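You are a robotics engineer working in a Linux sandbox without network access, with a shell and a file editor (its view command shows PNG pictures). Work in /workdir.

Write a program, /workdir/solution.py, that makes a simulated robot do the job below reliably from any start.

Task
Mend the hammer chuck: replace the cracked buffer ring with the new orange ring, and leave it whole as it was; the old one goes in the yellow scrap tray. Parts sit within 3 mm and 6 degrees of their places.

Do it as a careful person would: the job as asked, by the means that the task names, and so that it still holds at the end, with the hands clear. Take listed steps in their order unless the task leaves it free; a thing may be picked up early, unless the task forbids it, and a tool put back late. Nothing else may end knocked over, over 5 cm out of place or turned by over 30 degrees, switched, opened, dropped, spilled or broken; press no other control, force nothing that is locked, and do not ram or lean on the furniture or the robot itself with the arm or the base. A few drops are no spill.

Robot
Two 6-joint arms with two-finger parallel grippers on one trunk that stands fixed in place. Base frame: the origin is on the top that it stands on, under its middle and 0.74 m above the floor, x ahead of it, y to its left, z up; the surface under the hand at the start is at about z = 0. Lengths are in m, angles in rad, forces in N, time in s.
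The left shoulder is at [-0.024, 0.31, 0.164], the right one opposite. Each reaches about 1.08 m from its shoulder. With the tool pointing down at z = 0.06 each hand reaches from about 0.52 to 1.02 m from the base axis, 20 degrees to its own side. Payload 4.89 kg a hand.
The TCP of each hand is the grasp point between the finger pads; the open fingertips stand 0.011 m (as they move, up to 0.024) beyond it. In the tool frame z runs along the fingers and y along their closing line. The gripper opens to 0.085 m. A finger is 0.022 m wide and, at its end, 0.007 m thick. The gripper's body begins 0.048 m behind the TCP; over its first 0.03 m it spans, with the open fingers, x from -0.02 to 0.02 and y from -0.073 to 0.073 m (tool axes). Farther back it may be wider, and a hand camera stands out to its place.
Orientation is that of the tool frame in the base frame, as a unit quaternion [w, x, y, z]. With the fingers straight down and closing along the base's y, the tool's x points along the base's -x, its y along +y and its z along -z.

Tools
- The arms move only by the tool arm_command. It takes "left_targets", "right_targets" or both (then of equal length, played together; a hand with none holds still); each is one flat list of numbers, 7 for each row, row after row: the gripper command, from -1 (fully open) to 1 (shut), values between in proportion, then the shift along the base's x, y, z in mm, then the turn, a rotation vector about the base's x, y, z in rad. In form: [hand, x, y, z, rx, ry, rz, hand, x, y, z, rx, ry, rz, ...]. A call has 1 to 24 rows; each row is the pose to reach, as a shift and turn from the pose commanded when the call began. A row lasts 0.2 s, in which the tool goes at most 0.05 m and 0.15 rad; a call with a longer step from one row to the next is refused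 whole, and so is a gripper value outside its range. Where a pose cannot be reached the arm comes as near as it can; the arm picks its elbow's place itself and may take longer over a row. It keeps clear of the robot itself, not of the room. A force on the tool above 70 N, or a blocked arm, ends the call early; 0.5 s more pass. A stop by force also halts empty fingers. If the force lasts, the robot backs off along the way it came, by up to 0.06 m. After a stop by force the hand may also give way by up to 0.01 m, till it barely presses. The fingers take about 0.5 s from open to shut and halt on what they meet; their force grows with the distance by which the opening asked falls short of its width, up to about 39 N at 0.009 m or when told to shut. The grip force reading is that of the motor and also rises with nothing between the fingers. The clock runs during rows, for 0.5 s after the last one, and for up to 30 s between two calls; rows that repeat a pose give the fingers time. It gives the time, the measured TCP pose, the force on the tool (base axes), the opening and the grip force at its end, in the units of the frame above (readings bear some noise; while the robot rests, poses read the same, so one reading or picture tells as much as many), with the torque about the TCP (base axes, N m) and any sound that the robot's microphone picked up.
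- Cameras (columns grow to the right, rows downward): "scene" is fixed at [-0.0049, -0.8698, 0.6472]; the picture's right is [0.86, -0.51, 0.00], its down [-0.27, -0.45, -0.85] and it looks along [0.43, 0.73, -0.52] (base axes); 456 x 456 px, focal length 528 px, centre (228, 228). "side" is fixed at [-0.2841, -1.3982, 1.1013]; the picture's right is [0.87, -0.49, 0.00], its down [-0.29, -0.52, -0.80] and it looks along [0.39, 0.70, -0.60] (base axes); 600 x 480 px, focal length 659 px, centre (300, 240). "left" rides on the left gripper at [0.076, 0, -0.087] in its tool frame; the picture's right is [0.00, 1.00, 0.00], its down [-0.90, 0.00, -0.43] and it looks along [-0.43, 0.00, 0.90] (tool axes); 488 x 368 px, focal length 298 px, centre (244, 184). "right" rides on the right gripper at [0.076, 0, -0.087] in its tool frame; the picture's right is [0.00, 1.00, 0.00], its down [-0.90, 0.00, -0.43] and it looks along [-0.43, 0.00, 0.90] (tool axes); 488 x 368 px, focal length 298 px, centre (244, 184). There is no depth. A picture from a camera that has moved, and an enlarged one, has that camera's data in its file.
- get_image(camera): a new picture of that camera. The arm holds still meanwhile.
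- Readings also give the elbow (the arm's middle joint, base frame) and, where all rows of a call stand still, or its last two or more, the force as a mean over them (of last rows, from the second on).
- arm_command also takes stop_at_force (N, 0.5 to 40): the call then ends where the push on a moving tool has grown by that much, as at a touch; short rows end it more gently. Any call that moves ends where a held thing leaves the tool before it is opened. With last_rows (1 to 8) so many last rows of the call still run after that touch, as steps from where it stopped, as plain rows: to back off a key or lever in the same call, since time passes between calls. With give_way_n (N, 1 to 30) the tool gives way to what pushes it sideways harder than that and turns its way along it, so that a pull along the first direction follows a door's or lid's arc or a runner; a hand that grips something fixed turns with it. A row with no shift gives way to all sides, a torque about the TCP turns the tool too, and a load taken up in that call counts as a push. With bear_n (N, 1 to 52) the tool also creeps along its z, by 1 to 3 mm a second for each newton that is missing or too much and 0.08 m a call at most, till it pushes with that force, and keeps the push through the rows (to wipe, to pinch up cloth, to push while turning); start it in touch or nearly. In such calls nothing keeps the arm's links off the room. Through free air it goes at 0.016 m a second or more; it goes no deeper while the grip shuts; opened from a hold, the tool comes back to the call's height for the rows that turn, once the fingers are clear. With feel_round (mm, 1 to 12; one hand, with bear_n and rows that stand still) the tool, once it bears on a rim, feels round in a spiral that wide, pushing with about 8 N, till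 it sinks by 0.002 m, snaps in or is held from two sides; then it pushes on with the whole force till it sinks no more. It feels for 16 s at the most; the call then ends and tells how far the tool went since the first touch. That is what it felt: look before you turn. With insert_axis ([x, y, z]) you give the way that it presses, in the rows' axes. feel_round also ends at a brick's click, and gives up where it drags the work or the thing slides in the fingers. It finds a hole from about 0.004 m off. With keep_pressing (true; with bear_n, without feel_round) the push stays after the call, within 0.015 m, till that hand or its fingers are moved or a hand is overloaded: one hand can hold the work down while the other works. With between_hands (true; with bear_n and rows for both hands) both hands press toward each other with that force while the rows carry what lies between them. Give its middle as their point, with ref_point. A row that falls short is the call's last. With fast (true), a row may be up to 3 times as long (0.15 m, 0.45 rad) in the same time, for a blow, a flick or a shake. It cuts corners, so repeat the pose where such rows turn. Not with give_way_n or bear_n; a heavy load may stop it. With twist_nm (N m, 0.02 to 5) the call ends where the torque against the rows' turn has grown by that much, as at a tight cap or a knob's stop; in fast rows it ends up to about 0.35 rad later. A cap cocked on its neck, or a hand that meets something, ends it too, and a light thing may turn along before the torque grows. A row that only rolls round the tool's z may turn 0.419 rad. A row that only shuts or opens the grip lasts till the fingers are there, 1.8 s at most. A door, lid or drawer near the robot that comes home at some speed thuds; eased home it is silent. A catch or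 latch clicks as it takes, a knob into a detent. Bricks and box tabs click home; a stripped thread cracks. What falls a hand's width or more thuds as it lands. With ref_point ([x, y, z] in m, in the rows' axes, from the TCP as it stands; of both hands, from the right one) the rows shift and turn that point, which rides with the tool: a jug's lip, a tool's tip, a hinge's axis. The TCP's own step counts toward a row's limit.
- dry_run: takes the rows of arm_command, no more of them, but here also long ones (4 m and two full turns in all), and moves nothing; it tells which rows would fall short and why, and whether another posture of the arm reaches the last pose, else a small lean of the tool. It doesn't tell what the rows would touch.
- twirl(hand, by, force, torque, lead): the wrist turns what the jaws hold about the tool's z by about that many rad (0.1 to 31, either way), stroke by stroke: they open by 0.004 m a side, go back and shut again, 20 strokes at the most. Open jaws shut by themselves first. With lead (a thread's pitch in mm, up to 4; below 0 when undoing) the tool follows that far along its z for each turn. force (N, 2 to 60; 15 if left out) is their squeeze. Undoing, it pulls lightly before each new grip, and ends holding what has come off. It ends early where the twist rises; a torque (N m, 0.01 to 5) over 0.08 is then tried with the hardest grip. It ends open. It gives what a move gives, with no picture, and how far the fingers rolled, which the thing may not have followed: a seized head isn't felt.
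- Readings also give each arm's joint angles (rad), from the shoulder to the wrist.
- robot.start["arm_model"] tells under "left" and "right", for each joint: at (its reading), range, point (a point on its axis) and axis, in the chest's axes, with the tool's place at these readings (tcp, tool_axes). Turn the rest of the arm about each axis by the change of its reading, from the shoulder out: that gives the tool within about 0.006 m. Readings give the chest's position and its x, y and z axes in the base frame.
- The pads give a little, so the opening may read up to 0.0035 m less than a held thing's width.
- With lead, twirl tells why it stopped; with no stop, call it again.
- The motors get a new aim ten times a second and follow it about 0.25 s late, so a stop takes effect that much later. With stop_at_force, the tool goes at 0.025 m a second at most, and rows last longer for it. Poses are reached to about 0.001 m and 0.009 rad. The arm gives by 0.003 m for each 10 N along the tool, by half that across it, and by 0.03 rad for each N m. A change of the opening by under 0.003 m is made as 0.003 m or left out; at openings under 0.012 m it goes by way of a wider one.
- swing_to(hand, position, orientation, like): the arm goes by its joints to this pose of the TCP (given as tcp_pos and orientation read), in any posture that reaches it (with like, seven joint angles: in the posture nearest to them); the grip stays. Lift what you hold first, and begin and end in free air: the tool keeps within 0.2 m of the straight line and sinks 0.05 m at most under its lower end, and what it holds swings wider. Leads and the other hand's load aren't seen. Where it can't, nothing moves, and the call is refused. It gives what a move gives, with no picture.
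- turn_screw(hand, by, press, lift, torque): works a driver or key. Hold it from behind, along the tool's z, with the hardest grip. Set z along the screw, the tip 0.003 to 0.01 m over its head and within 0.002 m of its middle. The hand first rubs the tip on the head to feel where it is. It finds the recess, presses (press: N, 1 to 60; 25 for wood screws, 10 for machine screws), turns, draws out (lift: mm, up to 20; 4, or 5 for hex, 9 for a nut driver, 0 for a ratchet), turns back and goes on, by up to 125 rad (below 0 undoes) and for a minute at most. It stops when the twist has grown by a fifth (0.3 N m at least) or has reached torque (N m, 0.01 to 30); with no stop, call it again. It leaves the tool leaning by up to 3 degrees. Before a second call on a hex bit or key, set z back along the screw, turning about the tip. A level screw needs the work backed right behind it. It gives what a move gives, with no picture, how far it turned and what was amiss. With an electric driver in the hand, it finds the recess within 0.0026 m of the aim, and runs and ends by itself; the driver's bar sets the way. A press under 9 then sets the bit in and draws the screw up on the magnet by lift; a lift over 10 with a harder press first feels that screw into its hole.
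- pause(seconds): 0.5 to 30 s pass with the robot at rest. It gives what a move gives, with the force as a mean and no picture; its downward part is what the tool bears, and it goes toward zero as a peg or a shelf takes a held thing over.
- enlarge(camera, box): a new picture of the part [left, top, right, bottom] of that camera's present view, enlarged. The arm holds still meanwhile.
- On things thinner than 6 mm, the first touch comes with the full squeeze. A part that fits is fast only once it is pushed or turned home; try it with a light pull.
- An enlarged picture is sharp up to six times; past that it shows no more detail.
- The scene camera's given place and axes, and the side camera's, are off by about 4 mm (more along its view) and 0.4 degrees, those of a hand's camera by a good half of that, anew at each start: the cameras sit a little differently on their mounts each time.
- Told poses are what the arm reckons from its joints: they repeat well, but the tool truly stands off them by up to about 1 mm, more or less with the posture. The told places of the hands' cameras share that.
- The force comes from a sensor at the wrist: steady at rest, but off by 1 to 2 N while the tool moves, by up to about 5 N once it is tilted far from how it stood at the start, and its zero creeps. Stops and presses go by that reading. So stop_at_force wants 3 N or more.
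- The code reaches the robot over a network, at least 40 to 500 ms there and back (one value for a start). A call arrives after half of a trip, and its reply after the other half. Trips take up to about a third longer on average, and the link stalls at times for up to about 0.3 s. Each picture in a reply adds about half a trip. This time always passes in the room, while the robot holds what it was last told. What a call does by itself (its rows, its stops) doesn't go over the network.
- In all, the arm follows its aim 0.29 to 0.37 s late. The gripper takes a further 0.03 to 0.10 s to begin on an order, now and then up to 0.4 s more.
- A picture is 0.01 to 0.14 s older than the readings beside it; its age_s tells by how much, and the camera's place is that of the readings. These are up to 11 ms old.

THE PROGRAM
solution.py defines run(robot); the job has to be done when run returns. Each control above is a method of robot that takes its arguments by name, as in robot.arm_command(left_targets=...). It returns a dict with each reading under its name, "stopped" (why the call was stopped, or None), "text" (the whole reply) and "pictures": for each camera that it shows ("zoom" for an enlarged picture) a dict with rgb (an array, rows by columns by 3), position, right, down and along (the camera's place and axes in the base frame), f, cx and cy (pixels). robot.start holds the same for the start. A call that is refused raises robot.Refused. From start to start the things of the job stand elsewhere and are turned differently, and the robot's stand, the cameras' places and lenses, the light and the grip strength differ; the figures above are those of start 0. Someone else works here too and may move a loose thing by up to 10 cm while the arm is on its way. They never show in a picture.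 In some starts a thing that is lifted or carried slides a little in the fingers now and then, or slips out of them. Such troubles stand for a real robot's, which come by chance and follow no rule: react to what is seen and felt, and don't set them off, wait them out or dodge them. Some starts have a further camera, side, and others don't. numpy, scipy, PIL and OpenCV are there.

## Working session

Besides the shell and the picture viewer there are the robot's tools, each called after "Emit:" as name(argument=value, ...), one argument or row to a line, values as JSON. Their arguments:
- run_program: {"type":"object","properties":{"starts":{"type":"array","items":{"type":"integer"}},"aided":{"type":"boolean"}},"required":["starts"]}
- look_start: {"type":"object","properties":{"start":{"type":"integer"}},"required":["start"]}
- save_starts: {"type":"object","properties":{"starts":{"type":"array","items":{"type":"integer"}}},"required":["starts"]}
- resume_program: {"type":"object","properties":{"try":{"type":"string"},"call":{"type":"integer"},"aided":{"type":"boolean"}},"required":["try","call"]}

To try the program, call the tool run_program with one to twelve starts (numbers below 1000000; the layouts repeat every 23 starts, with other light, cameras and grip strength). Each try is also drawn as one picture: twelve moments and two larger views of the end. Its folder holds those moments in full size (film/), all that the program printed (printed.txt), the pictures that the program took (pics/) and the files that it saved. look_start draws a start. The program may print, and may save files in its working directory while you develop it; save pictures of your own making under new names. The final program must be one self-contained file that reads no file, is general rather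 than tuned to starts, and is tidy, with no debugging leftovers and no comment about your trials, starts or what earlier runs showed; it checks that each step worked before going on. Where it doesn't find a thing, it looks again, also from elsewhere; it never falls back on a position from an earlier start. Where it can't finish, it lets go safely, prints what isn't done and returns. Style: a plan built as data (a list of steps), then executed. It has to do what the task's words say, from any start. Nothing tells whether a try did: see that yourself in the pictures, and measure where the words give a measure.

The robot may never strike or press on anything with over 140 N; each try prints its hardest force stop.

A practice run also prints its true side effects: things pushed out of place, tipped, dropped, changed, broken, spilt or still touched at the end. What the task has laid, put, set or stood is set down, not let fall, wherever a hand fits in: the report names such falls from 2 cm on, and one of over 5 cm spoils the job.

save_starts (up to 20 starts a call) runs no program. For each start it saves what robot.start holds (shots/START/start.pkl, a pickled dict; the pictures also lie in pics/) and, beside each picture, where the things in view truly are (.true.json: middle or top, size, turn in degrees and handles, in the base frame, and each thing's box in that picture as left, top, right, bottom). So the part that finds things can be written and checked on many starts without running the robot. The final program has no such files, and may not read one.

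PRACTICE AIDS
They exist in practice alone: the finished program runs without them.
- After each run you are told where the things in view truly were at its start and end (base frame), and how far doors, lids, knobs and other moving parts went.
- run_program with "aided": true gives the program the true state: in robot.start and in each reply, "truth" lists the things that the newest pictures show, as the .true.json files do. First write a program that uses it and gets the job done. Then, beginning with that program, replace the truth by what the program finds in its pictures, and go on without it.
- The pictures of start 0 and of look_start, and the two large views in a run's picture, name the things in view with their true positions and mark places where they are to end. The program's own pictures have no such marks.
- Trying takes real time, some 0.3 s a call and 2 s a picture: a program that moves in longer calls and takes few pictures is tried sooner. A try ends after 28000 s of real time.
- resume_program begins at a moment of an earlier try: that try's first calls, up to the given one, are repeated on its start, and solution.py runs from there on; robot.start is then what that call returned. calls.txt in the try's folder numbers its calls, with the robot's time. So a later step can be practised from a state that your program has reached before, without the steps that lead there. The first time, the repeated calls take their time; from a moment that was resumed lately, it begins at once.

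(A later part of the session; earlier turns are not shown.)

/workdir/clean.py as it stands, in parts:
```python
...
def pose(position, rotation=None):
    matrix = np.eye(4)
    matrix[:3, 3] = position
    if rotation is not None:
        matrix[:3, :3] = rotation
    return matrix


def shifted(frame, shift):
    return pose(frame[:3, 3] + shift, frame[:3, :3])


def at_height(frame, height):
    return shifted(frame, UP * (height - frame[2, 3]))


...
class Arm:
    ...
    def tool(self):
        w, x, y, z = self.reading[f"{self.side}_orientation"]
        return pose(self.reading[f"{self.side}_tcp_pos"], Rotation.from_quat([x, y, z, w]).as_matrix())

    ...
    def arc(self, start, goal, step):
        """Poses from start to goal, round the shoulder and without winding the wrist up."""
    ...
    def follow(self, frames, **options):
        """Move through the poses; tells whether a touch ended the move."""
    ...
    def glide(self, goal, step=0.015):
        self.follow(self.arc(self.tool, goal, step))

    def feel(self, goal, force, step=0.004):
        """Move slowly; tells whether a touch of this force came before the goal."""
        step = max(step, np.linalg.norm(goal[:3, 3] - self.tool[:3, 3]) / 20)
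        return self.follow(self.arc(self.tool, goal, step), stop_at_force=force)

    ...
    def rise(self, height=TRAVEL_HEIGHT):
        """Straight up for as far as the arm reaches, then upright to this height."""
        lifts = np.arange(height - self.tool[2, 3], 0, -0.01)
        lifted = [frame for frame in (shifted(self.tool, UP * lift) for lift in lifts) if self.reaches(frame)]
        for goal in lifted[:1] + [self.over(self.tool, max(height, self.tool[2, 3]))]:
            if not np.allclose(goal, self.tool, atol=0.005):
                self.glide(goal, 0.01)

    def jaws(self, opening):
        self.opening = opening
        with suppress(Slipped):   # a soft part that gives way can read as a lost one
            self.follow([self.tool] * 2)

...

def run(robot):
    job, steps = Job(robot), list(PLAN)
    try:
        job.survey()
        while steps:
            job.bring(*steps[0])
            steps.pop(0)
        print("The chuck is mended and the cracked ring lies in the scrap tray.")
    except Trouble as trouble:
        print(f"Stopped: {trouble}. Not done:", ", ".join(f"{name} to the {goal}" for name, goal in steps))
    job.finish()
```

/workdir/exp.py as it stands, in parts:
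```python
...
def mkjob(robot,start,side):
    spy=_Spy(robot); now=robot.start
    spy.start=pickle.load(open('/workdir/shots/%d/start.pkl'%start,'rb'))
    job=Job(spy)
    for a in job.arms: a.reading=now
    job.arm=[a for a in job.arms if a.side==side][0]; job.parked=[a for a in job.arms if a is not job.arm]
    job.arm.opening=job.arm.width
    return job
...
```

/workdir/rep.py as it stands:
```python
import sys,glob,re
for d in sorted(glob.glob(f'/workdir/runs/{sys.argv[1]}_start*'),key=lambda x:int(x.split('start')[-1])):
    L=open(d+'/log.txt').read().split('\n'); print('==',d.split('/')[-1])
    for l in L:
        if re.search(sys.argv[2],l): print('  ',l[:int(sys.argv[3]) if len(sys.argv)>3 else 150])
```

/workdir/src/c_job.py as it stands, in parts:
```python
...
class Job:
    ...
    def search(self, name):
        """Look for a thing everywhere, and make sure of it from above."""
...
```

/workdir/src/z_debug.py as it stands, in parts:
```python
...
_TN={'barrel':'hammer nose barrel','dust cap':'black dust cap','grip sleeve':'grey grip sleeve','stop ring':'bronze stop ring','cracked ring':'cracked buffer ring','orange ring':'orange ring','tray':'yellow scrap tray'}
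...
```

Emit:
run_program(
  starts=[1,5,8,2,6,7,9,10],
  aided=true,
)

```text
start 1: the program ran to its end; ended at 480 s after 283 calls; force stops 0; side effects: none; picture: runs/026_start1/film.png
truly, at the start (base frame, m): hammer nose barrel middle [0.205, -0.333, 0.064], turned -35.0 degrees; orange ring middle [0.399, -0.225, 0.007], turned 86.0 degrees; grey grip sleeve middle [0.205, -0.333, 0.083], turned -35.0 degrees; black dust cap middle [0.205, -0.333, 0.12], turned -35.0 degrees; scrap tray top [0.471, -0.37, 0.004], turned -90.0 degrees; upper drill shell middle [0.392, 0.118, 0.012], turned -90.0 degrees; drill battery middle [0.259, 0.165, 0.024], turned -90.0 degrees; hammer chuck leaflet middle [0.629, -0.239, 0.133], turned -90.0 degrees; grey terminal block middle [0.491, 0.215, 0.015], turned -90.0 degrees; green control board middle [0.491, 0.275, 0.016], turned -90.0 degrees; yellow scrap tray middle [0.471, -0.37, 0.015], turned -90.0 degrees; lower drill shell middle [0.337, 0.316, 0.018], turned -90.0 degrees
truly, at the end (base frame, m): hammer nose barrel middle [0.206, -0.33, 0.064], turned -36.0 degrees; orange ring middle [0.205, -0.33, 0.069], turned 156.0 degrees; grey grip sleeve middle [0.206, -0.331, 0.083], turned -36.0 degrees; black dust cap middle [0.206, -0.33, 0.12], turned -36.0 degrees; cracked buffer ring middle [0.467, -0.37, 0.011], turned -129.0 degrees; scrap tray top [0.471, -0.37, 0.004], turned -90.0 degrees; yellow scrap tray middle [0.471, -0.37, 0.015], turned -90.0 degrees; tall black ring gear middle [0.326, -0.6, 0.01], turned -90.0 degrees
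The chuck is mended and the cracked ring lies in the scrap tray.
calls 283 clock 479.8 cpu 21

start 5: the program ran to its end; ended at 446 s after 310 calls; force stops 0; side effects: none; picture: runs/026_start5/film.png
truly, at the start (base frame, m): hammer nose barrel middle [0.429, -0.356, 0.064], turned -142.0 degrees; orange ring middle [0.261, -0.429, 0.007], turned 131.0 degrees; grey grip sleeve middle [0.429, -0.356, 0.083], turned -142.0 degrees; black dust cap middle [0.429, -0.356, 0.12], turned -142.0 degrees; scrap tray top [0.471, -0.52, 0.004], turned -90.0 degrees; upper drill shell middle [0.392, -0.032, 0.012], turned -90.0 degrees; hammer chuck leaflet middle [0.643, -0.387, 0.133], turned -89.0 degrees; yellow scrap tray middle [0.471, -0.52, 0.015], turned -90.0 degrees; drill battery middle [0.259, 0.015, 0.024], turned -90.0 degrees; grey terminal block middle [0.491, 0.065, 0.015], turned -90.0 degrees; green control board middle [0.491, 0.125, 0.016], turned -90.0 degrees; lower drill shell middle [0.337, 0.166, 0.018], turned -90.0 degrees; gearbox end cover middle [0.503, -0.75, 0.008], turned -90.0 degrees; blue capacitor middle [0.491, 0.18, 0.015], turned -90.0 degrees; short bronze ring gear middle [0.416, -0.75, 0.007], turned -90.0 degrees; cordless drill leaflet middle [0.637, 0.195, 0.133], turned -90.0 degrees
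truly, at the end (base frame, m): hammer nose barrel middle [0.428, -0.356, 0.064], turned -142.0 degrees; orange ring middle [0.429, -0.356, 0.069], turned 144.0 degrees; grey grip sleeve middle [0.429, -0.356, 0.083], turned -143.0 degrees; black dust cap middle [0.428, -0.356, 0.12], turned 143.0 degrees; cracked buffer ring middle [0.471, -0.519, 0.011], turned 172.0 degrees; scrap tray top [0.471, -0.52, 0.004], turned -90.0 degrees; hammer chuck leaflet middle [0.643, -0.387, 0.133], turned -89.0 degrees; drill motor middle [0.494, 0.26, 0.018], turned -90.0 degrees; cordless drill leaflet middle [0.637, 0.195, 0.133], turned -90.0 degrees; blue capacitor middle [0.491, 0.18, 0.015], turned -90.0 degrees; yellow scrap tray middle [0.471, -0.52, 0.015], turned -90.0 degrees; lower drill shell middle [0.337, 0.166, 0.018], turned -90.0 degrees; green control board middle [0.491, 0.125, 0.016], turned -90.0 degrees; grey terminal block middle [0.491, 0.065, 0.015], turned -90.0 degrees; trigger switch middle [0.251, 0.388, 0.016], turned -90.0 degrees; drill battery middle [0.259, 0.015, 0.024], turned -90.0 degrees
The chuck is mended and the cracked ring lies in the scrap tray.
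calls 310 clock 445.5 cpu 26

start 8: the program ran to its end; ended at 538 s after 386 calls; force stops 0; side effects: none; picture: runs/026_start8/film.png
truly, at the start (base frame, m): hammer nose barrel middle [0.395, -0.346, 0.064], turned -68.0 degrees; orange ring middle [0.366, -0.535, 0.007], turned 162.0 degrees; grey grip sleeve middle [0.395, -0.346, 0.083], turned -68.0 degrees; black dust cap middle [0.395, -0.346, 0.12], turned -68.0 degrees; scrap tray top [0.214, -0.406, 0.004], turned -9.0 degrees; hammer chuck leaflet middle [0.581, -0.395, 0.133], turned -88.0 degrees; upper drill shell middle [0.342, -0.032, 0.012], turned -90.0 degrees; grey terminal block middle [0.441, 0.065, 0.015], turned -90.0 degrees; drill battery middle [0.209, 0.015, 0.024], turned -90.0 degrees; green control board middle [0.441, 0.125, 0.016], turned -90.0 degrees; lower drill shell middle [0.287, 0.166, 0.018], turned -90.0 degrees; blue capacitor middle [0.441, 0.18, 0.015], turned -90.0 degrees; cordless drill leaflet middle [0.587, 0.195, 0.133], turned -90.0 degrees; drill motor middle [0.444, 0.26, 0.018], turned -90.0 degrees; yellow scrap tray middle [0.214, -0.406, 0.015], turned -9.0 degrees
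truly, at the end (base frame, m): hammer nose barrel middle [0.396, -0.346, 0.064], turned -68.0 degrees; orange ring middle [0.396, -0.346, 0.069], turned 162.0 degrees; bronze stop ring middle [0.395, -0.346, 0.081], turned -170.0 degrees; grey grip sleeve middle [0.396, -0.346, 0.083], turned -68.0 degrees; black dust cap middle [0.396, -0.346, 0.12], turned -144.0 degrees; cracked buffer ring middle [0.214, -0.406, 0.011], turned -62.0 degrees; scrap tray top [0.214, -0.406, 0.004], turned -9.0 degrees; hammer chuck leaflet middle [0.581, -0.395, 0.133], turned -88.0 degrees; cordless drill leaflet middle [0.587, 0.195, 0.133], turned -90.0 degrees; drill motor middle [0.444, 0.26, 0.018], turned -90.0 degrees; blue capacitor middle [0.441, 0.18, 0.015], turned -90.0 degrees; green control board middle [0.441, 0.125, 0.016], turned -90.0 degrees; yellow scrap tray middle [0.214, -0.406, 0.015], turned -9.0 degrees; lower drill shell middle [0.287, 0.166, 0.018], turned -90.0 degrees; grey terminal block middle [0.441, 0.065, 0.015], turned -90.0 degrees; upper drill shell middle [0.342, -0.032, 0.012], turned -90.0 degrees
dust cap: it slipped out of the fingers
cracked ring: the fingers are empty
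orange ring: the orange ring is not where it was
stop ring: it slipped out of the fingers
stop ring: it slipped out of the fingers
The chuck is mended and the cracked ring lies in the scrap tray.
calls 386 clock 537.7 cpu 41

start 2: the program ran to its end; ended at 562 s after 394 calls; force stops 0; side effects: none; picture: runs/026_start2/film.png
truly, at the start (base frame, m): hammer nose barrel middle [0.417, -0.155, 0.064], turned -93.0 degrees; orange ring middle [0.347, -0.302, 0.007], turned 60.0 degrees; grey grip sleeve middle [0.417, -0.155, 0.083], turned -93.0 degrees; black dust cap middle [0.417, -0.155, 0.12], turned -93.0 degrees; scrap tray top [0.471, -0.37, 0.004], turned -90.0 degrees; short bronze ring gear middle [0.416, -0.6, 0.007], turned -90.0 degrees; yellow scrap tray middle [0.471, -0.37, 0.015], turned -90.0 degrees; tall black ring gear middle [0.326, -0.6, 0.01], turned -90.0 degrees; gearbox end cover middle [0.503, -0.6, 0.008], turned -90.0 degrees; gearbox housing middle [0.336, -0.72, 0.038], turned -90.0 degrees; large ball bearing middle [0.426, -0.73, 0.005], turned -90.0 degrees; hammer chuck leaflet middle [0.638, -0.232, 0.133], turned -91.0 degrees; upper drill shell middle [0.392, 0.118, 0.012], turned -90.0 degrees; drill battery middle [0.259, 0.165, 0.024], turned -90.0 degrees
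truly, at the end (base frame, m): hammer nose barrel middle [0.409, -0.127, 0.064], turned -128.0 degrees; orange ring middle [0.41, -0.127, 0.069], turned 79.0 degrees; grey grip sleeve middle [0.41, -0.127, 0.083], turned -138.0 degrees; black dust cap middle [0.409, -0.127, 0.12], turned -126.0 degrees; cracked buffer ring middle [0.471, -0.37, 0.011], turned -109.0 degrees; scrap tray top [0.471, -0.37, 0.004], turned -90.0 degrees; hammer chuck leaflet middle [0.638, -0.232, 0.133], turned -91.0 degrees; green control board middle [0.491, 0.275, 0.016], turned -90.0 degrees; grey terminal block middle [0.491, 0.215, 0.015], turned -90.0 degrees; lower drill shell middle [0.337, 0.316, 0.018], turned -90.0 degrees; cordless drill leaflet middle [0.637, 0.345, 0.133], turned -90.0 degrees; blue capacitor middle [0.491, 0.33, 0.015], turned -90.0 degrees; upper drill shell middle [0.392, 0.118, 0.012], turned -90.0 degrees; drill battery middle [0.259, 0.165, 0.024], turned -90.0 degrees; drill motor middle [0.494, 0.41, 0.018], turned -90.0 degrees; yellow scrap tray middle [0.471, -0.37, 0.015], turned -90.0 degrees
orange ring: it is not seen between the fingers
orange ring: it does not slide onto the spindle
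The chuck is mended and the cracked ring lies in the scrap tray.
calls 394 clock 561.8 cpu 31

start 6: the program ran to its end; ended at 510 s after 302 calls; force stops 0; side effects: none; picture: runs/026_start6/film.png
truly, at the start (base frame, m): hammer nose barrel middle [0.401, -0.134, 0.064], turned -124.0 degrees; orange ring middle [0.191, -0.266, 0.007], turned 131.0 degrees; grey grip sleeve middle [0.401, -0.134, 0.083], turned -124.0 degrees; black dust cap middle [0.401, -0.134, 0.12], turned -124.0 degrees; scrap tray top [0.405, -0.319, 0.004], turned -132.0 degrees; hammer chuck leaflet middle [0.612, -0.22, 0.133], turned -87.0 degrees; short bronze ring gear middle [0.416, -0.6, 0.007], turned -90.0 degrees; gearbox end cover middle [0.503, -0.6, 0.008], turned -90.0 degrees; tall black ring gear middle [0.326, -0.6, 0.01], turned -90.0 degrees; large ball bearing middle [0.426, -0.73, 0.005], turned -90.0 degrees; gearbox housing middle [0.336, -0.72, 0.038], turned -90.0 degrees; upper drill shell middle [0.392, 0.118, 0.012], turned -90.0 degrees; yellow scrap tray middle [0.405, -0.319, 0.015], turned -132.0 degrees; grey terminal block middle [0.491, 0.215, 0.015], turned -90.0 degrees; mixer gearbox leaflet middle [0.648, -0.845, 0.133], turned -90.0 degrees; green control board middle [0.491, 0.275, 0.016], turned -90.0 degrees
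truly, at the end (base frame, m): hammer nose barrel middle [0.398, -0.133, 0.064], turned -124.0 degrees; orange ring middle [0.398, -0.133, 0.069], turned 130.0 degrees; grey grip sleeve middle [0.399, -0.133, 0.083], turned -124.0 degrees; black dust cap middle [0.398, -0.133, 0.12], turned -125.0 degrees; cracked buffer ring middle [0.402, -0.319, 0.011], turned 118.0 degrees; scrap tray top [0.405, -0.319, 0.004], turned -132.0 degrees; hammer chuck leaflet middle [0.612, -0.22, 0.133], turned -87.0 degrees; yellow scrap tray middle [0.405, -0.319, 0.015], turned -132.0 degrees; upper drill shell middle [0.392, 0.118, 0.012], turned -90.0 degrees
grip sleeve: it is no longer under the hand
The chuck is mended and the cracked ring lies in the scrap tray.
calls 302 clock 509.7 cpu 32

start 7: the program ran to its end; ended at 433 s after 303 calls; force stops 0; side effects: none; picture: runs/026_start7/film.png
truly, at the start (base frame, m): hammer nose barrel middle [0.222, -0.178, 0.064], turned -95.0 degrees; orange ring middle [0.336, -0.209, 0.007], turned 109.0 degrees; grey grip sleeve middle [0.222, -0.178, 0.083], turned -95.0 degrees; black dust cap middle [0.222, -0.178, 0.12], turned -95.0 degrees; scrap tray top [0.277, -0.381, 0.004], turned 156.0 degrees; hammer chuck leaflet middle [0.545, -0.22, 0.133], turned -91.0 degrees; gearbox end cover middle [0.403, -0.6, 0.008], turned -90.0 degrees; short bronze ring gear middle [0.316, -0.6, 0.007], turned -90.0 degrees; upper drill shell middle [0.292, 0.118, 0.012], turned -90.0 degrees; tall black ring gear middle [0.226, -0.6, 0.01], turned -90.0 degrees; yellow scrap tray middle [0.277, -0.381, 0.015], turned 156.0 degrees; large ball bearing middle [0.326, -0.73, 0.005], turned -90.0 degrees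; grey terminal block middle [0.391, 0.215, 0.015], turned -90.0 degrees; gearbox housing middle [0.236, -0.72, 0.038], turned -90.0 degrees; green control board middle [0.391, 0.275, 0.016], turned -90.0 degrees; mixer gearbox leaflet middle [0.548, -0.845, 0.133], turned -90.0 degrees
truly, at the end (base frame, m): hammer nose barrel middle [0.223, -0.178, 0.064], turned -95.0 degrees; orange ring middle [0.223, -0.178, 0.069], turned 3.0 degrees; grey grip sleeve middle [0.223, -0.178, 0.083], turned -96.0 degrees; black dust cap middle [0.223, -0.178, 0.12], turned -157.0 degrees; cracked buffer ring middle [0.279, -0.383, 0.011], turned -32.0 degrees; scrap tray top [0.277, -0.381, 0.004], turned 156.0 degrees; yellow scrap tray middle [0.277, -0.381, 0.015], turned 156.0 degrees; hammer chuck leaflet middle [0.545, -0.22, 0.133], turned -91.0 degrees; upper drill shell middle [0.292, 0.118, 0.012], turned -90.0 degrees
stop ring: it slipped out of the fingers
orange ring: it is not seen between the fingers
The chuck is mended and the cracked ring lies in the scrap tray.
calls 303 clock 432.9 cpu 25

start 9: the program ran to its end; ended at 403 s after 289 calls; force stops 0; side effects: none; picture: runs/026_start9/film.png
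truly, at the start (base frame, m): hammer nose barrel middle [0.402, -0.203, 0.064], turned -131.0 degrees; orange ring middle [0.278, -0.335, 0.007], turned -141.0 degrees; grey grip sleeve middle [0.402, -0.203, 0.083], turned -131.0 degrees; black dust cap middle [0.402, -0.203, 0.12], turned -131.0 degrees; scrap tray top [0.471, -0.37, 0.004], turned -90.0 degrees; hammer chuck leaflet middle [0.644, -0.255, 0.133], turned -90.0 degrees; short bronze ring gear middle [0.416, -0.6, 0.007], turned -90.0 degrees; tall black ring gear middle [0.326, -0.6, 0.01], turned -90.0 degrees; gearbox end cover middle [0.503, -0.6, 0.008], turned -90.0 degrees; upper drill shell middle [0.392, 0.118, 0.012], turned -90.0 degrees; gearbox housing middle [0.336, -0.72, 0.038], turned -90.0 degrees; large ball bearing middle [0.426, -0.73, 0.005], turned -90.0 degrees; yellow scrap tray middle [0.471, -0.37, 0.015], turned -90.0 degrees; grey terminal block middle [0.491, 0.215, 0.015], turned -90.0 degrees
truly, at the end (base frame, m): hammer nose barrel middle [0.402, -0.203, 0.064], turned -131.0 degrees; orange ring middle [0.402, -0.203, 0.069], turned -142.0 degrees; grey grip sleeve middle [0.402, -0.203, 0.083], turned -176.0 degrees; black dust cap middle [0.402, -0.203, 0.12], turned -130.0 degrees; cracked buffer ring middle [0.469, -0.372, 0.011], turned 20.0 degrees; scrap tray top [0.471, -0.37, 0.004], turned -90.0 degrees; hammer chuck leaflet middle [0.644, -0.255, 0.133], turned -90.0 degrees; yellow scrap tray middle [0.471, -0.37, 0.015], turned -90.0 degrees; upper drill shell middle [0.392, 0.118, 0.012], turned -90.0 degrees
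The chuck is mended and the cracked ring lies in the scrap tray.
calls 289 clock 402.8 cpu 24

start 10: the program ran to its end; ended at 2098 s after 1353 calls; force stops 0; side effects: none; picture: runs/026_start10/film.png
truly, at the start (base frame, m): hammer nose barrel middle [0.344, -0.194, 0.064], turned -94.0 degrees; orange ring middle [0.275, -0.386, 0.007], turned -121.0 degrees; grey grip sleeve middle [0.344, -0.194, 0.083], turned -94.0 degrees; black dust cap middle [0.344, -0.194, 0.12], turned -94.0 degrees; scrap tray top [0.471, -0.37, 0.004], turned -90.0 degrees; short bronze ring gear middle [0.416, -0.6, 0.007], turned -90.0 degrees; gearbox end cover middle [0.503, -0.6, 0.008], turned -90.0 degrees; tall black ring gear middle [0.326, -0.6, 0.01], turned -90.0 degrees; upper drill shell middle [0.392, 0.118, 0.012], turned -90.0 degrees; gearbox housing middle [0.336, -0.72, 0.038], turned -90.0 degrees; large ball bearing middle [0.426, -0.73, 0.005], turned -90.0 degrees; hammer chuck leaflet middle [0.644, -0.2, 0.133], turned -90.0 degrees; yellow scrap tray middle [0.471, -0.37, 0.015], turned -90.0 degrees; drill battery middle [0.259, 0.165, 0.024], turned -90.0 degrees; mixer gearbox leaflet middle [0.648, -0.845, 0.133], turned -90.0 degrees; grey terminal block middle [0.491, 0.215, 0.015], turned -90.0 degrees
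truly, at the end (base frame, m): hammer nose barrel middle [0.342, -0.193, 0.064], turned -94.0 degrees; orange ring middle [0.292, -0.194, 0.023], turned -108.0 degrees; bronze stop ring middle [0.469, -0.201, 0.005], turned -170.0 degrees; grey grip sleeve middle [0.395, -0.071, 0.025], turned -124.0 degrees; black dust cap middle [0.221, -0.161, 0.012], turned -110.0 degrees; cracked buffer ring middle [0.465, -0.371, 0.011], turned 131.0 degrees; scrap tray top [0.471, -0.37, 0.004], turned -90.0 degrees; yellow scrap tray middle [0.471, -0.37, 0.015], turned -90.0 degrees; green control board middle [0.491, 0.275, 0.016], turned -90.0 degrees; grey terminal block middle [0.491, 0.215, 0.015], turned -90.0 degrees; lower drill shell middle [0.337, 0.316, 0.018], turned -90.0 degrees; cordless drill leaflet middle [0.637, 0.345, 0.133], turned -90.0 degrees; blue capacitor middle [0.491, 0.33, 0.015], turned -90.0 degrees; upper drill shell middle [0.392, 0.118, 0.012], turned -90.0 degrees; hammer chuck leaflet middle [0.644, -0.2, 0.133], turned -90.0 degrees; drill battery middle [0.259, 0.165, 0.024], turned -90.0 degrees
orange ring: it is not seen between the fingers
orange ring: the orange ring is nowhere to be seen
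orange ring: the orange ring is nowhere to be seen
orange ring: the orange ring is nowhere to be seen
orange ring: the orange ring is nowhere to be seen
orange ring: the orange ring is nowhere to be seen
orange ring: the orange ring is nowhere to be seen
orange ring: the orange ring is nowhere to be seen
orange ring: the orange ring is nowhere to be seen
orange ring: the orange ring is nowhere to be seen
orange ring: the orange ring is nowhere to be seen
orange ring: the orange ring is nowhere to be seen
orange ring: the orange ring is nowhere to be seen
orange ring: the orange ring is nowhere to be seen
Stopped: the orange ring could not be brought to the spindle. Not done: orange ring to the spindle, stop ring to the spindle, grip sleeve to the spindle, dust cap to the spindle
calls 1353 clock 2093.9 cpu 547
```

```bash
cd /workdir && python3 rep.py 026 "cracked ring hold|TROUBLE" 130
```

```text
== 026_start1
   look_in_hand [] cracked ring hold (-0.2 0.4 26.5) lean 1.3 w28.4 ERR(-0.0 0.1 -0.5) tilt2 0.2s
== 026_start2
   look_in_hand [] cracked ring hold (-0.5 -0.4 28.2) lean 2.4 w28.5 ERR(-1.1 -0.5 1.0) tilt3 0.2s
   look_in_hand [] TROUBLE it is not seen between the fingers
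   work_over [] TROUBLE it is not seen between the fingers
   slide_on [] TROUBLE it is not seen between the fingers
   slide_on [] TROUBLE it does not slide onto the spindle
== 026_start5
   look_in_hand [] cracked ring hold (0.0 0.4 26.1) lean -2.1 w28.8 ERR(0.5 0.7 -0.2) tilt1 0.2s
== 026_start6
   look_in_hand [] cracked ring hold (0.8 1.2 27.0) lean -1.2 w27.6 ERR(-0.2 0.7 -0.1) tilt1 0.2s
   pick ['grip sleeve'] TROUBLE it is no longer under the hand
== 026_start7
   set_aside [] TROUBLE it slipped out of the fingers
   look_in_hand [] cracked ring hold (1.3 0.3 27.7) lean -5.6 w28.4 ERR(-0.2 0.4 -1.1) tilt5 0.1s
   look_in_hand [] TROUBLE it is not seen between the fingers
   slide_on [] TROUBLE it is not seen between the fingers
== 026_start8
   set_aside [] TROUBLE it slipped out of the fingers
   look_in_hand [] TROUBLE the fingers are empty
   pick ['cracked ring'] TROUBLE the fingers are empty
   look_in_hand [] cracked ring hold (-0.3 -0.8 27.6) lean -1.5 w31.7 ERR(1.1 -0.5 -1.2) tilt0 0.2s
   pick ['orange ring'] TROUBLE the orange ring is not where it was
   slide_on [] TROUBLE it slipped out of the fingers
   pick ['stop ring'] TROUBLE it slipped out of the fingers
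== 026_start9
   look_in_hand [] cracked ring hold (0.1 -1.1 22.9) lean -0.9 w28.3 ERR(-0.3 -1.1 0.8) tilt2 0.2s
== 026_start10
   look_in_hand [] cracked ring hold (0.4 -0.4 26.1) lean -5.0 w27.5 ERR(1.1 0.0 -0.2) tilt4 0.2s
   look_in_hand [] TROUBLE it is not seen between the fingers
   work_over [] TROUBLE it is not seen between the fingers
   slide_on [] TROUBLE it is not seen between the fingers
   search ['orange ring'] TROUBLE the orange ring is nowhere to be seen
   search ['orange ring'] TROUBLE the orange ring is nowhere to be seen
   search ['orange ring'] TROUBLE the orange ring is nowhere to be seen
   search ['orange ring'] TROUBLE the orange ring is nowhere to be seen
   search ['orange ring'] TROUBLE the orange ring is nowhere to be seen
   search ['orange ring'] TROUBLE the orange ring is nowhere to be seen
   search ['orange ring'] TROUBLE the orange ring is nowhere to be seen
   search ['orange ring'] TROUBLE the orange ring is nowhere to be seen
   search ['orange ring'] TROUBLE the orange ring is nowhere to be seen
   search ['orange ring'] TROUBLE the orange ring is nowhere to be seen
   search ['orange ring'] TROUBLE the orange ring is nowhere to be seen
   search ['orange ring'] TROUBLE the orange ring is nowhere to be seen
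   search ['orange ring'] TROUBLE the orange ring is nowhere to be seen
   bring ['orange ring', 'spindle'] TROUBLE the orange ring could not be brought to the spindle
```

```bash
cd /workdir && sed -n '/^pick \[.orange ring/,/^bring \[.orange/p' runs/026_start2/log.txt | grep -v "get_image\|enlarge\|^fit\|take_over" | cut -c1-175 | head -75
```

```text
pick ['orange ring'] (None, 'right') 1.2s
choose ['orange ring', 'barrel'] (417.0 -155.1 85.5) yaw 0.00 tilt (0.0 -0.0 0.0) 0.0s
   #168 t243 r (467.2 -154.8 189.6) F [-0.4, 0.0, 0.0] w47.7 gf0.9   
spot ['barrel'] True (417.0 -154.8 64.0) az1.00 ERR(-0.0 0.2 0.0) tilt0 1 0.2s
look_in_hand [] orange ring hold (-0.3 -0.4 31.3) lean -0.3 w47.7 ERR(-0.5 -0.4 0.7) tilt0 0.2s
   #173 t245 r (416.9 -154.7 190.0) F [0.0, 0.3, 0.4] w47.7 gf0.9   
   #174 t247 r (415.7 -154.3 167.6) F [-0.2, 0.6, 0.8] w47.2 gf0.0   
   #175 t248 r (417.5 -154.7 167.1) F [0.2, -0.2, 0.3] w47.2 gf0.0   
   #176 t250 r (417.5 -154.7 153.4) F [0.2, 0.3, 1.2] w47.2 gf0.0 {'stop_at_force': 6}  
look_in_hand [] TROUBLE it is not seen between the fingers
work_over [] TROUBLE it is not seen between the fingers
slide_on [] TROUBLE it is not seen between the fingers
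   #180 t253 r (417.2 -154.8 189.8) F [0.1, 0.5, -0.2] w47.2 gf0.0   
   #181 t254 r (417.6 -154.5 189.7) F [0.2, 0.3, 0.8] w47.2 gf0.0   
   #182 t256 r (417.6 -154.5 189.7) F [0.2, 0.4, 0.6] w0.0 gf29.3   
   #183 t257 r (417.6 -154.5 189.7) F [0.0, 0.1, 0.5] w60.5 gf0.0   
spot_on_spindle ['orange ring'] True (417.8 -154.3 126.7) az0.98 ERR(0.8 -0.3 -0.3) tilt12 1 0.8s
   #186 t260 r (417.6 -154.5 189.7) F [0.1, 0.2, 0.6] w60.5 gf0.0   
choose ['orange ring'] (417.8 -154.3 143.2) yaw 1.02 tilt (0.0 -0.0 0.0) 0.0s
   #188 t263 r (417.6 -154.5 190.4) F [0.0, 0.0, 0.3] w60.5 gf0.1   
spot_on_spindle ['orange ring'] True (417.8 -154.1 126.6) az0.98 ERR(0.8 -0.1 -0.4) tilt12 1 0.8s
   #191 t265 r (418.7 -153.6 190.4) F [0.1, 0.0, 0.5] w60.5 gf0.1   
   #192 t269 r (417.3 -154.2 142.4) F [0.0, 0.2, 0.9] w60.5 gf0.0 {'stop_at_force': 7}  
   #193 t271 r (417.2 -154.2 142.4) F [-0.5, 0.5, 1.2] w48.0 gf1.3   
   #194 t274 r (417.2 -154.2 190.5) F [0.3, 0.4, 0.3] w48.0 gf1.0 {'stop_at_force': 8}  
look_in_hand [] orange ring hold (1.3 -0.6 25.0) lean -17.4 w48.0 ERR(-0.3 -0.0 -0.2) tilt17 0.2s
pick ['orange ring'] (None, 'right') 1.1s
choose ['orange ring'] (347.8 -270.9 24.8) yaw 1.31 tilt (16.8 -4.5 0.0) 0.0s
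   #198 t276 r (360.7 -222.7 189.6) F [0.4, 0.4, 0.1] w48.0 gf1.2   
confirm [] True 0.0s
   #200 t278 r (347.4 -270.7 190.1) F [0.5, 0.8, 0.6] w48.0 gf0.9   
   #201 t284 r (347.8 -271.1 75.2) F [-0.2, 1.2, 0.4] w48.0 gf1.0 {'stop_at_force': 8}  
   #202 t289 r (347.9 -271.2 23.7) F [-0.4, 1.1, 0.9] w48.0 gf1.0 {'stop_at_force': 4} stopped in row 22 (right hand): the force on the tool changed by as much as was asked; t
   #203 t290 r (347.9 -271.2 23.6) F [-0.3, 1.1, 0.3] w59.5 gf0.0   
   #204 t295 r (347.3 -271.1 190.4) F [-0.1, 1.2, -0.5] w59.5 gf0.1   
   #205 t296 r (348.5 -271.0 189.8) F [0.1, 0.1, 0.4] w59.5 gf0.1   
set_aside [] (None, 'right') 0.1s
   #206 t297 r (348.6 -270.9 189.8) F [-0.2, 0.1, 0.6] w59.5 gf0.1   
spot ['orange ring'] True (349.7 -265.1 7.0) az1.00 ERR(-0.3 -0.1 0.0) tilt0 1 0.2s
   #209 t299 r (348.7 -271.0 189.7) F [0.1, 0.2, 0.8] w62.7 gf0.0   
choose ['orange ring'] (349.7 -265.1 23.5) yaw 1.31 tilt (0.0 -0.0 0.0) 0.1s
   #211 t301 r (349.6 -265.6 189.6) F [-0.4, -0.1, 0.3] w62.7 gf0.1   
spot ['orange ring'] True (349.6 -265.0 7.0) az1.00 ERR(-0.4 0.0 0.0) tilt0 1 0.2s
   #214 t307 r (349.6 -264.9 74.3) F [-0.1, 0.8, 1.1] w62.7 gf0.1 {'stop_at_force': 7}  
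spot ['orange ring'] True (350.2 -265.2 7.0) az1.00 ERR(0.2 -0.2 0.0) tilt0 1 0.2s
   #217 t308 r (349.5 -264.9 73.2) F [0.4, 0.7, 0.6] w62.7 gf0.0   
   #218 t313 r (350.9 -265.1 23.8) F [0.4, 0.1, 1.2] w62.7 gf0.1 {'stop_at_force': 7}  
   #219 t314 r (350.9 -265.1 23.8) F [0.2, 0.5, 1.3] w47.2 gf1.3   
   #220 t319 r (350.4 -265.2 189.9) F [-0.2, 0.2, 0.0] w47.2 gf1.8   
look_in_hand [] orange ring hold (0.6 -0.7 24.0) lean -0.5 w47.2 ERR(-0.4 -0.9 0.1) tilt0 0.2s
pick ['orange ring'] (None, 'right') 0.8s
choose ['orange ring', 'barrel'] (417.1 -155.0 85.5) yaw 1.31 tilt (0.0 -0.0 0.0) 0.0s
   #224 t322 r (430.3 -106.8 190.0) F [0.1, 0.3, 0.4] w47.2 gf1.3   
spot ['barrel'] True (417.1 -155.1 64.0) az1.00 ERR(0.1 -0.1 0.0) tilt0 1 0.2s
look_in_hand [] orange ring hold (0.8 -0.8 23.8) lean -0.7 w47.2 ERR(0.5 -1.0 -0.2) tilt0 0.2s
   #229 t324 r (416.9 -153.9 189.7) F [0.0, 1.0, 0.6] w47.2 gf1.3   
   #230 t326 r (416.4 -154.4 159.8) F [-0.3, 0.7, 0.9] w47.2 gf1.9   
   #231 t327 r (416.2 -154.5 159.7) F [-0.2, 0.2, 0.5] w47.2 gf1.2   
   #232 t329 r (416.9 -153.9 145.9) F [0.1, 0.5, 0.6] w47.7 gf2.3 {'stop_at_force': 6}  
look_in_hand [] orange ring hold (1.5 -0.5 24.6) lean -4.3 w47.7 ERR(0.8 -0.5 -0.3) tilt4 0.2s
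   #235 t332 r (416.9 -154.2 140.5) F [0.1, -0.6, 1.8] w47.7 gf3.3 {'stop_at_force': 6}  
look_in_hand [] orange ring hold (1.8 -0.6 24.7) lean -7.9 w47.7 ERR(0.0 -0.4 0.2) tilt7 0.2s
work_over [] (None, 'right') 0.4s
   #238 t334 r (416.9 -154.2 140.5) F [0.4, 0.1, 1.5] w47.7 gf32.5   
   #239 t335 r (416.9 -154.3 139.3) F [0.7, 0.1, 0.9] w47.7 gf33.0 {'stop_at_force': 8} stopped in row 3 (right hand): the force on the tool changed by as much as was asked; t
slide_on [] TROUBLE it does not slide onto the spindle
   #240 t337 r (416.2 -154.5 190.6) F [0.1, 0.1, -12.5] w44.8 gf35.5   
   #241 t339 r (416.2 -154.5 190.6) F [0.4, 0.3, -12.5] w44.8 gf34.7   
look_in_hand [] orange ring hold (0.9 -0.8 25.9) lean -6.9 w44.8 ERR(-0.5 -0.8 0.3) tilt7 0.2s
choose ['orange ring'] (348.7 -266.9 25.8) yaw 1.31 tilt (6.6 -1.8 0.0) 0.0s
   #245 t341 r (362.2 -218.5 190.3) F [0.0, 0.3, 0.4] w28.5 gf33.2   
confirm [] True 0.0s
   #247 t343 r (348.3 -266.2 189.7) F [0.0, 1.0, 0.6] w28.5 gf32.9   
   #248 t348 r (348.7 -267.6 75.7) F [-0.4, 0.7, 0.3] w28.5 gf33.7 {'stop_at_force': 8}  
   #249 t353 r (348.8 -267.0 29.5) F [-0.6, 0.8, 0.7] w28.5 gf33.3 {'stop_at_force': 4} stopped in row 20 (right hand): the force on the tool changed by as much as was asked; 
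```

```bash
cd /workdir && sed -n '/^pick \[.orange ring/,/^search/p' runs/026_start10/log.txt | grep -v "get_image\|take_over" | cut -c1-175 | head -62
```

```text
pick ['orange ring'] (None, 'left') 1.2s
choose ['orange ring', 'barrel'] (341.4 -192.3 85.5) yaw -3.14 tilt (0.0 -0.0 0.0) 0.0s
   #167 t283 l (291.7 -192.3 190.0) F [-0.3, -0.3, 0.3] w47.7 gf0.6   
   #169 enlarge left
fit [] (340.8 -192.7 -0.3) shape 0.75 col 1.00 az1.000 0.1s
spot ['barrel'] True (340.9 -192.7 64.0) az1.00 ERR(-1.1 0.3 0.0) tilt0 1 0.2s
   #171 enlarge left
fit [] (291.4 -192.0 157.3) shape 0.92 col 0.84 az1.000 0.1s
look_in_hand [] orange ring hold (-0.4 -0.3 32.7) lean -0.1 w47.7 ERR(-1.6 -1.0 -0.3) tilt1 0.2s
   #172 t287 l (341.1 -193.3 190.0) F [-0.3, -0.3, 0.0] w47.3 gf0.0   
   #173 t288 l (340.7 -193.2 169.1) F [0.1, -0.1, 0.5] w47.3 gf0.0   
   #174 t290 l (341.5 -192.2 169.0) F [0.0, -0.3, 0.5] w47.3 gf0.0   
   #175 t292 l (341.3 -192.2 153.8) F [0.3, -0.3, 0.9] w47.3 gf0.1 {'stop_at_force': 6}  
   #177 enlarge left
   #178 enlarge left
look_in_hand [] TROUBLE it is not seen between the fingers
work_over [] TROUBLE it is not seen between the fingers
slide_on [] TROUBLE it is not seen between the fingers
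   #179 t296 l (341.5 -192.2 190.3) F [0.0, -0.4, -0.3] w47.3 gf0.0   
   #180 t297 l (341.5 -192.3 190.2) F [0.2, -0.2, -0.2] w0.0 gf35.5   
   #181 t299 l (341.5 -192.3 190.2) F [0.1, -0.4, -0.1] w60.1 gf0.1   
   #183 enlarge left
fit [] (340.7 -192.8 -0.4) shape 0.80 col 1.00 az1.000 0.1s
spot_on_spindle ['orange ring'] False (341.2 -192.2 164.5) az1.00 ERR(49.2 1.8 141.5) tilt58 1 0.2s
   #184 t306 l (341.3 -192.7 190.1) F [-0.3, 0.1, 0.0] w60.1 gf0.0   
   #186 enlarge left
fit [] (341.0 -192.8 -0.4) shape 0.84 col 1.00 az1.000 0.1s
spot_on_spindle ['orange ring'] False (341.3 -192.1 164.5) az1.00 ERR(49.3 1.9 141.5) tilt58 1 0.2s
   #187 enlarge left
fit [] (278.5 -188.8 25.1) shape 0.26 col 0.71 az0.000 0.1s
fit [] (278.6 -187.8 28.7) shape 0.29 col 0.67 az-0.015 0.1s
fit [] (275.4 -191.8 19.4) shape 0.31 col 0.56 az-0.237 0.1s
fit [] (280.4 -196.1 19.5) shape 0.29 col 0.72 az-0.407 0.1s
fit [] (277.8 -188.3 26.6) shape 0.19 col 0.56 az-0.251 0.1s
fit [] (278.4 -188.3 23.2) shape 0.26 col 0.61 az0.010 0.1s
fit [] (279.7 -200.3 -13.9) shape 0.32 col 0.74 az0.312 0.1s
fit [] (280.5 -195.4 10.7) shape 0.29 col 0.82 az0.137 0.1s
fit [] (279.6 -198.7 -11.7) shape 0.30 col 0.75 az0.297 0.1s
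   #188 enlarge left
fit [] (278.6 -189.1 24.3) shape 0.27 col 0.75 az0.000 0.1s
fit [] (278.5 -188.3 25.7) shape 0.31 col 0.68 az-0.016 0.1s
fit [] (275.6 -190.3 24.8) shape 0.30 col 0.56 az-0.222 0.1s
fit [] (279.9 -195.6 20.9) shape 0.25 col 0.76 az-0.347 0.1s
fit [] (275.6 -188.9 26.8) shape 0.31 col 0.50 az-0.235 0.1s
fit [] (278.5 -186.6 29.9) shape 0.28 col 0.63 az-0.014 0.1s
fit [] (280.5 -198.7 -15.1) shape 0.32 col 0.81 az0.365 0.1s
fit [] (281.5 -194.9 17.6) shape 0.33 col 0.88 az0.146 0.1s
fit [] (281.6 -194.7 19.5) shape 0.34 col 0.84 az0.136 0.1s
   #189 enlarge left
fit [] (293.4 -200.4 19.7) shape 0.33 col 0.75 az0.000 0.1s
fit [] (291.0 -197.8 25.2) shape 0.33 col 0.66 az-0.144 0.1s
fit [] (291.0 -198.3 26.0) shape 0.33 col 0.58 az-0.158 0.1s
fit [] (292.4 -198.0 29.6) shape 0.24 col 0.62 az-0.215 0.1s
fit [] (292.0 -199.2 24.3) shape 0.31 col 0.67 az-0.186 0.1s
fit [] (292.4 -201.4 17.6) shape 0.35 col 0.57 az-0.069 0.1s
fit [] (292.5 -196.0 27.9) shape 0.20 col 0.49 az0.237 0.1s
fit [] (293.2 -200.0 18.0) shape 0.22 col 0.48 az0.295 0.1s
fit [] (295.5 -203.7 6.7) shape 0.40 col 0.30 az0.080 0.1s
   #191 enlarge scene
   #192 enlarge scene
   #193 enlarge scene
   #195 enlarge side
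```

```bash
cd /workdir && python3 - <<'E'
import re,glob
for d in sorted(glob.glob('runs/021_start*')+glob.glob('runs/026_start*')):
    L=open(d+'/log.txt').read().split('\n'); cur=None; out=[]; prev=0
    for l in L:
        m=re.match(r"choose \['(\w+ ring)'",l)
        if m: cur=m[1]
        elif l.startswith('choose'): cur=None
        m=re.search(r' w([\d.]+) gf([\d.]+)',l)
        if m:
            w=float(m[1])
            if cur in('orange ring','cracked ring') and prev>55 and 44<w<50: out.append('\n    %s w%s gf%s'%(cur[:2],m[1],m[2]))
            elif cur=='cracked ring' and 44<w<50: out.append('w%s/%s'%(m[1],m[2]))
            prev=w
        m=re.match(r"look_in_hand \[\] (?:orange|cracked) ring hold \(\S+ \S+ (\S+)\) lean (\S+)",l)
        if m: out.append('%s@%s'%(m[1],m[2]))
        if 'look_in_hand [] TROUBLE' in l and cur and 'stop' not in cur: out.append('LOST')
    print(d[5:],' '.join(out)[:700])
E
```

```text
021_start1 
    cr w47.5 gf2.2 w47.3/0.7 w47.3/0.8 34.9@-0.6 
    or w46.7 gf0.5 23.0@-0.9 22.5@-0.7 23.0@-0.6 23.5@-0.2
021_start12 
    cr w48.0 gf0.9 w47.5/0.7 28.6@-3.6 
    or w47.5 gf1.1 25.9@28.4 
    or w48.0 gf0.9 24.3@-0.1 24.3@-0.1 24.5@-0.1 24.3@0.2
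021_start3 
    cr w47.5 gf2.2 w47.3/0.8 w47.3/0.8 LOST 
    cr w46.8 gf0.7 w46.8/0.6 w46.8/1.2 24.1@59.3 
    or w47.3 gf1.1 23.5@-0.7 23.5@-0.7 23.4@-0.7 23.7@-0.0
021_start4 
    cr w48.0 gf2.9 w47.3/0.8 w47.3/0.7 36.0@-6.3 
    or w47.3 gf0.7 24.4@-0.2 24.0@-0.1 20.9@2.8 15.8@3.0 17.2@9.2 17.6@0.6
021_start5 
021_start8 
026_start1 
    cr w47.5 gf2.4 w47.3/1.0 26.5@1.3 
    or w46.7 gf0.9 26.8@-0.3 27.0@-0.1 27.1@-1.3 28.2@-0.8
026_start10 
    cr w48.1 gf3.0 w47.3/0.7 26.1@-5.0 
    or w47.7 gf0.7 28.2@-0.2 32.7@-0.1 LOST
026_start2 
    cr w48.0 gf3.1 w46.7/0.5 w47.2/0.1 28.2@2.4 
    or w47.7 gf0.7 28.1@-0.2 31.3@-0.3 LOST 
    or w48.0 gf1.3 25.0@-17.4 
    or w47.2 gf1.3 24.0@-0.5 23.8@-0.7 24.6@-4.3 24.7@-7.9 25.9@-6.9 
    or w47.7 gf0.6 23.2@-0.7 22.9@-0.8 23.0@-1.7 23.5@-1.4
026_start5 
    cr w47.6 gf2.0 w47.3/0.8 26.1@-2.1 
    or w47.3 gf1.2 26.9@17.1 
    or w47.6 gf1.1 26.4@-1.0 26.4@-1.0 31.3@-0.5
026_start6 
    cr w47.7 gf3.4 w46.7/0.5 w46.7/1.4 27.0@-1.2 
    or w48.1 gf0.8 28.1@-0.6 32.4@-0.5 32.8@-0.3 33.0@0.3
026_start7 
    cr w47.5 gf2.6 w47.3/1.8 27.7@-5.6 
    or w47.3 gf1.2 28.0@-0.5 LOST 
    or w47.5 gf1.3 24.4@-0.3 24.3@-0.5 24.9@0.3 24.9@0.4
026_start8 
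    cr w47.7 gf1.5 w47.4/0.1 LOST 
    cr w47.7 gf1.0 w47.7/0.5 27.6@-1.5 
    or w47.7 gf0.5 24.0@-0.4 23.9@-0.3 24.1@-0.7 24.0@-0.7
026_start9 
    cr w47.7 gf3.3 w46.8/0.6 w46.8/1.0 22.9@-0.9 
    or w47.7 gf0.9 30.7@-0.7 30.7@-0.7 30.6@-0.4 30.5@-0.5
```

```bash
cd /workdir && for r in 026_start9 026_start1 021_start1; do sed -n '/^bring \[.cracked ring/,/^pick \[.orange/p' runs/$r/log.txt | grep -v "get_image\|enlarge\|^fit\|take_over" | cut -c1-125 | tail -n 9; echo; done
```

```text
spot ['orange ring'] True (278.1 -336.1 7.0) az1.00 ERR(0.1 -1.1 0.0) tilt0 1 0.2s
   #160 t233 l (278.0 -336.0 73.3) F [0.2, -0.5, 0.6] w61.9 gf0.0 {'stop_at_force': 7}  
spot ['orange ring'] True (278.4 -335.7 7.0) az1.00 ERR(0.4 -0.7 0.0) tilt0 1 0.2s
   #163 t235 l (278.3 -335.1 73.4) F [0.4, -0.2, 0.2] w62.4 gf0.1   
   #164 t239 l (278.7 -336.3 23.2) F [0.3, -0.3, 0.7] w61.9 gf0.1 {'stop_at_force': 7}  
   #165 t241 l (278.8 -336.3 23.2) F [0.1, 0.0, 0.5] w47.7 gf0.9   
   #166 t245 l (278.2 -335.7 190.3) F [0.4, -0.3, -0.3] w47.7 gf0.8   
look_in_hand [] orange ring hold (-0.3 1.3 30.7) lean -0.7 w47.7 ERR(0.8 1.0 0.4) tilt1 0.2s
pick ['orange ring'] (None, 'left') 1.2s

   #150 t256 l (399.0 -225.1 72.9) F [0.3, 0.1, 0.3] w62.4 gf0.1 {'stop_at_force': 7}  
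spot ['orange ring'] True (399.2 -225.6 7.0) az1.00 ERR(0.2 -0.6 0.0) tilt0 1 0.2s
   #153 t258 l (399.0 -225.1 74.0) F [0.1, 0.1, 0.5] w62.4 gf0.2   
   #154 t262 l (399.0 -225.7 23.4) F [0.6, 0.5, 0.3] w62.4 gf0.0 {'stop_at_force': 7}  
   #155 t265 l (399.1 -225.7 23.6) F [0.1, 0.0, 1.1] w46.7 gf0.9   
   #156 t269 l (399.3 -225.8 190.2) F [-0.4, 0.1, -0.4] w46.7 gf1.0   
   #157 t270 l (398.6 -225.8 189.6) F [0.0, 0.0, -0.1] w46.7 gf1.3   
look_in_hand [] orange ring hold (-0.2 0.6 26.8) lean -0.3 w46.7 ERR(-0.1 0.3 -0.8) tilt0 0.2s
pick ['orange ring'] (None, 'left') 1.3s

spot ['orange ring'] True (398.7 -225.4 7.0) az1.00 ERR(-0.3 -0.4 0.0) tilt0 1 0.2s
   #144 t251 l (398.9 -225.9 73.7) F [0.5, -0.1, 0.4] w61.6 gf0.1 {'stop_at_force': 7}  
spot ['orange ring'] True (399.3 -225.4 7.0) az1.00 ERR(0.3 -0.4 0.0) tilt0 1 0.2s
   #147 t253 l (398.8 -225.8 73.8) F [0.5, 0.0, 0.3] w61.6 gf0.1   
   #148 t258 l (399.4 -224.8 23.4) F [-0.2, 0.4, 0.8] w61.6 gf0.1 {'stop_at_force': 7}  
   #149 t259 l (399.4 -224.8 23.5) F [-0.2, 0.6, 1.0] w46.7 gf0.5   
   #150 t264 l (399.5 -224.8 189.8) F [0.2, 0.0, -0.6] w46.7 gf1.0   
look_in_hand [] orange ring hold (-0.1 0.5 23.0) lean -0.9 w46.7 ERR(0.1 1.0 -0.8) tilt0 0.2s
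pick ['orange ring'] (None, 'left') 1.2s
```

```bash
cd /workdir && sed -n '152,158p' runs/026_start1/calls.txt | cut -c1-100; sed -n '146,152p' runs/021_start1/calls.txt| cut -c1-100; ls runs/026_start1; for s in 1 2 5 6 9; do grep -h "hold" runs/026_start$s/log.txt | grep -v "orange\|cracked" | sed -E 's/look_in_hand \[\] (\w+) (\w+) hold \(\S+ \S+ (\S+)\) lean (\S+).*/\2 \3@\4/' | tr '\n' ' '; echo; done
```

```text
152 256.4 s enlarge
153 258.0 s arm_command
154 262.5 s arm_command
155 264.7 s arm_command
156 269.2 s arm_command
157 270.5 s arm_command
158 270.7 s get_image
146 251.5 s enlarge
147 253.1 s arm_command
148 257.6 s arm_command
149 259.3 s arm_command
150 263.8 s arm_command
151 264.1 s get_image
152 264.5 s enlarge
bench.png
calls.txt
film
film.png
log.txt
pics
printed.txt
solution.py
cap 25.5@1.3 sleeve 36.1@0.7 ring 24.4@-0.0 ring 24.7@0.1 ring 24.1@-0.0 sleeve 35.7@0.4 sleeve 35.3@0.6 cap 26.1@1.1 cap 26.3@1.1 cap 24.9@-0.4 cap 24.9@-0.2 cap 25.2@-0.6 cap 24.7@-1.2 
cap 25.4@1.2 sleeve 35.2@0.2 ring 23.2@-0.3 ring 24.3@0.4 ring 24.6@0.1 sleeve 35.5@0.1 sleeve 35.5@0.3 cap 26.1@1.0 cap 25.9@1.1 cap 24.3@5.9 cap 24.6@5.5 cap 23.7@-6.2 cap 23.8@-4.3 
cap 25.4@1.1 sleeve 34.6@0.4 ring 23.6@0.2 ring 23.5@-0.4 ring 23.6@-0.3 sleeve 35.1@-0.1 sleeve 35.3@0.0 cap 25.4@0.4 cap 24.8@0.5 cap 24.0@-1.5 cap 24.8@-0.6 cap 24.2@-1.0 
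cap 26.5@0.1 sleeve 34.7@-0.5 ring 25.0@0.1 ring 24.1@-0.2 ring 23.7@-0.2 sleeve 35.8@-0.4 sleeve 35.8@-0.3 cap 24.6@0.4 cap 25.0@0.3 cap 23.8@2.2 cap 24.0@2.4 cap 20.1@-7.6 cap 23.4@1.0 
cap 26.0@0.8 sleeve 34.9@0.3 ring 24.2@-0.3 ring 24.2@0.1 ring 24.0@0.1 sleeve 35.6@-0.1 sleeve 35.9@-0.1 cap 25.7@0.9 cap 25.6@0.9 cap 24.4@6.6 cap 24.4@4.7 cap 24.4@-0.7 cap 24.0@-1.5 
```

```bash
cd /workdir && python3 - <<'E'
s=open('exp.py').read()
s=s[:s.index('def run(robot)')]+'''def run(robot):
    job=mkjob(robot,9,'left'); arm=job.arm; name='orange ring'
    out=open('out.txt','w')
    def P(*a): print(*a,file=out,flush=True)
    def C(): job.robot.get_image(camera='left'); return np.array(_T[_TN[name]]['centre'])
    def S(): c=C(); t=_T[_TN[name]]; return 'w%.1f gf%.1f hold%.0f tilt %s'%(1000*arm.width,arm.reading['left_grip_force'],1000*(arm.tool[2,3]-c[2])+7,t['tilt'])
    low=arm.tool.copy()
    for rep in range(3):
      for ask in (46.8,46.3,45.8,46.8,46.0):
        try:
            arm.jaws(ask/1000); s=S(); arm.rise(); s+=' | '+S()
            arm.follow(arm.arc(arm.tool,shifted(arm.tool,[0.0,0.08,0]),0.03)); arm.follow(arm.arc(arm.tool,at_height(low,0.19),0.03)); s+=' | '+S()
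            P(ask,s)
            arm.glide(at_height(low,0.05),0.015); arm.feel(low,4,0.003)
        except Trouble as e: P(ask,'trouble',e)
        arm.jaws(0.062); arm.glide(at_height(low,0.06)); c=C(); low=pose([c[0],c[1],0.0232],low[:3,:3]); arm.glide(at_height(low,0.06)); arm.feel(low,7,0.003)
'''
open('exp.py','w').write(s)
E
cat clean.py src/z_debug.py exp.py > solution.py; python3 -c "import ast;ast.parse(open('solution.py').read())" && echo ok
```

```text
ok
```

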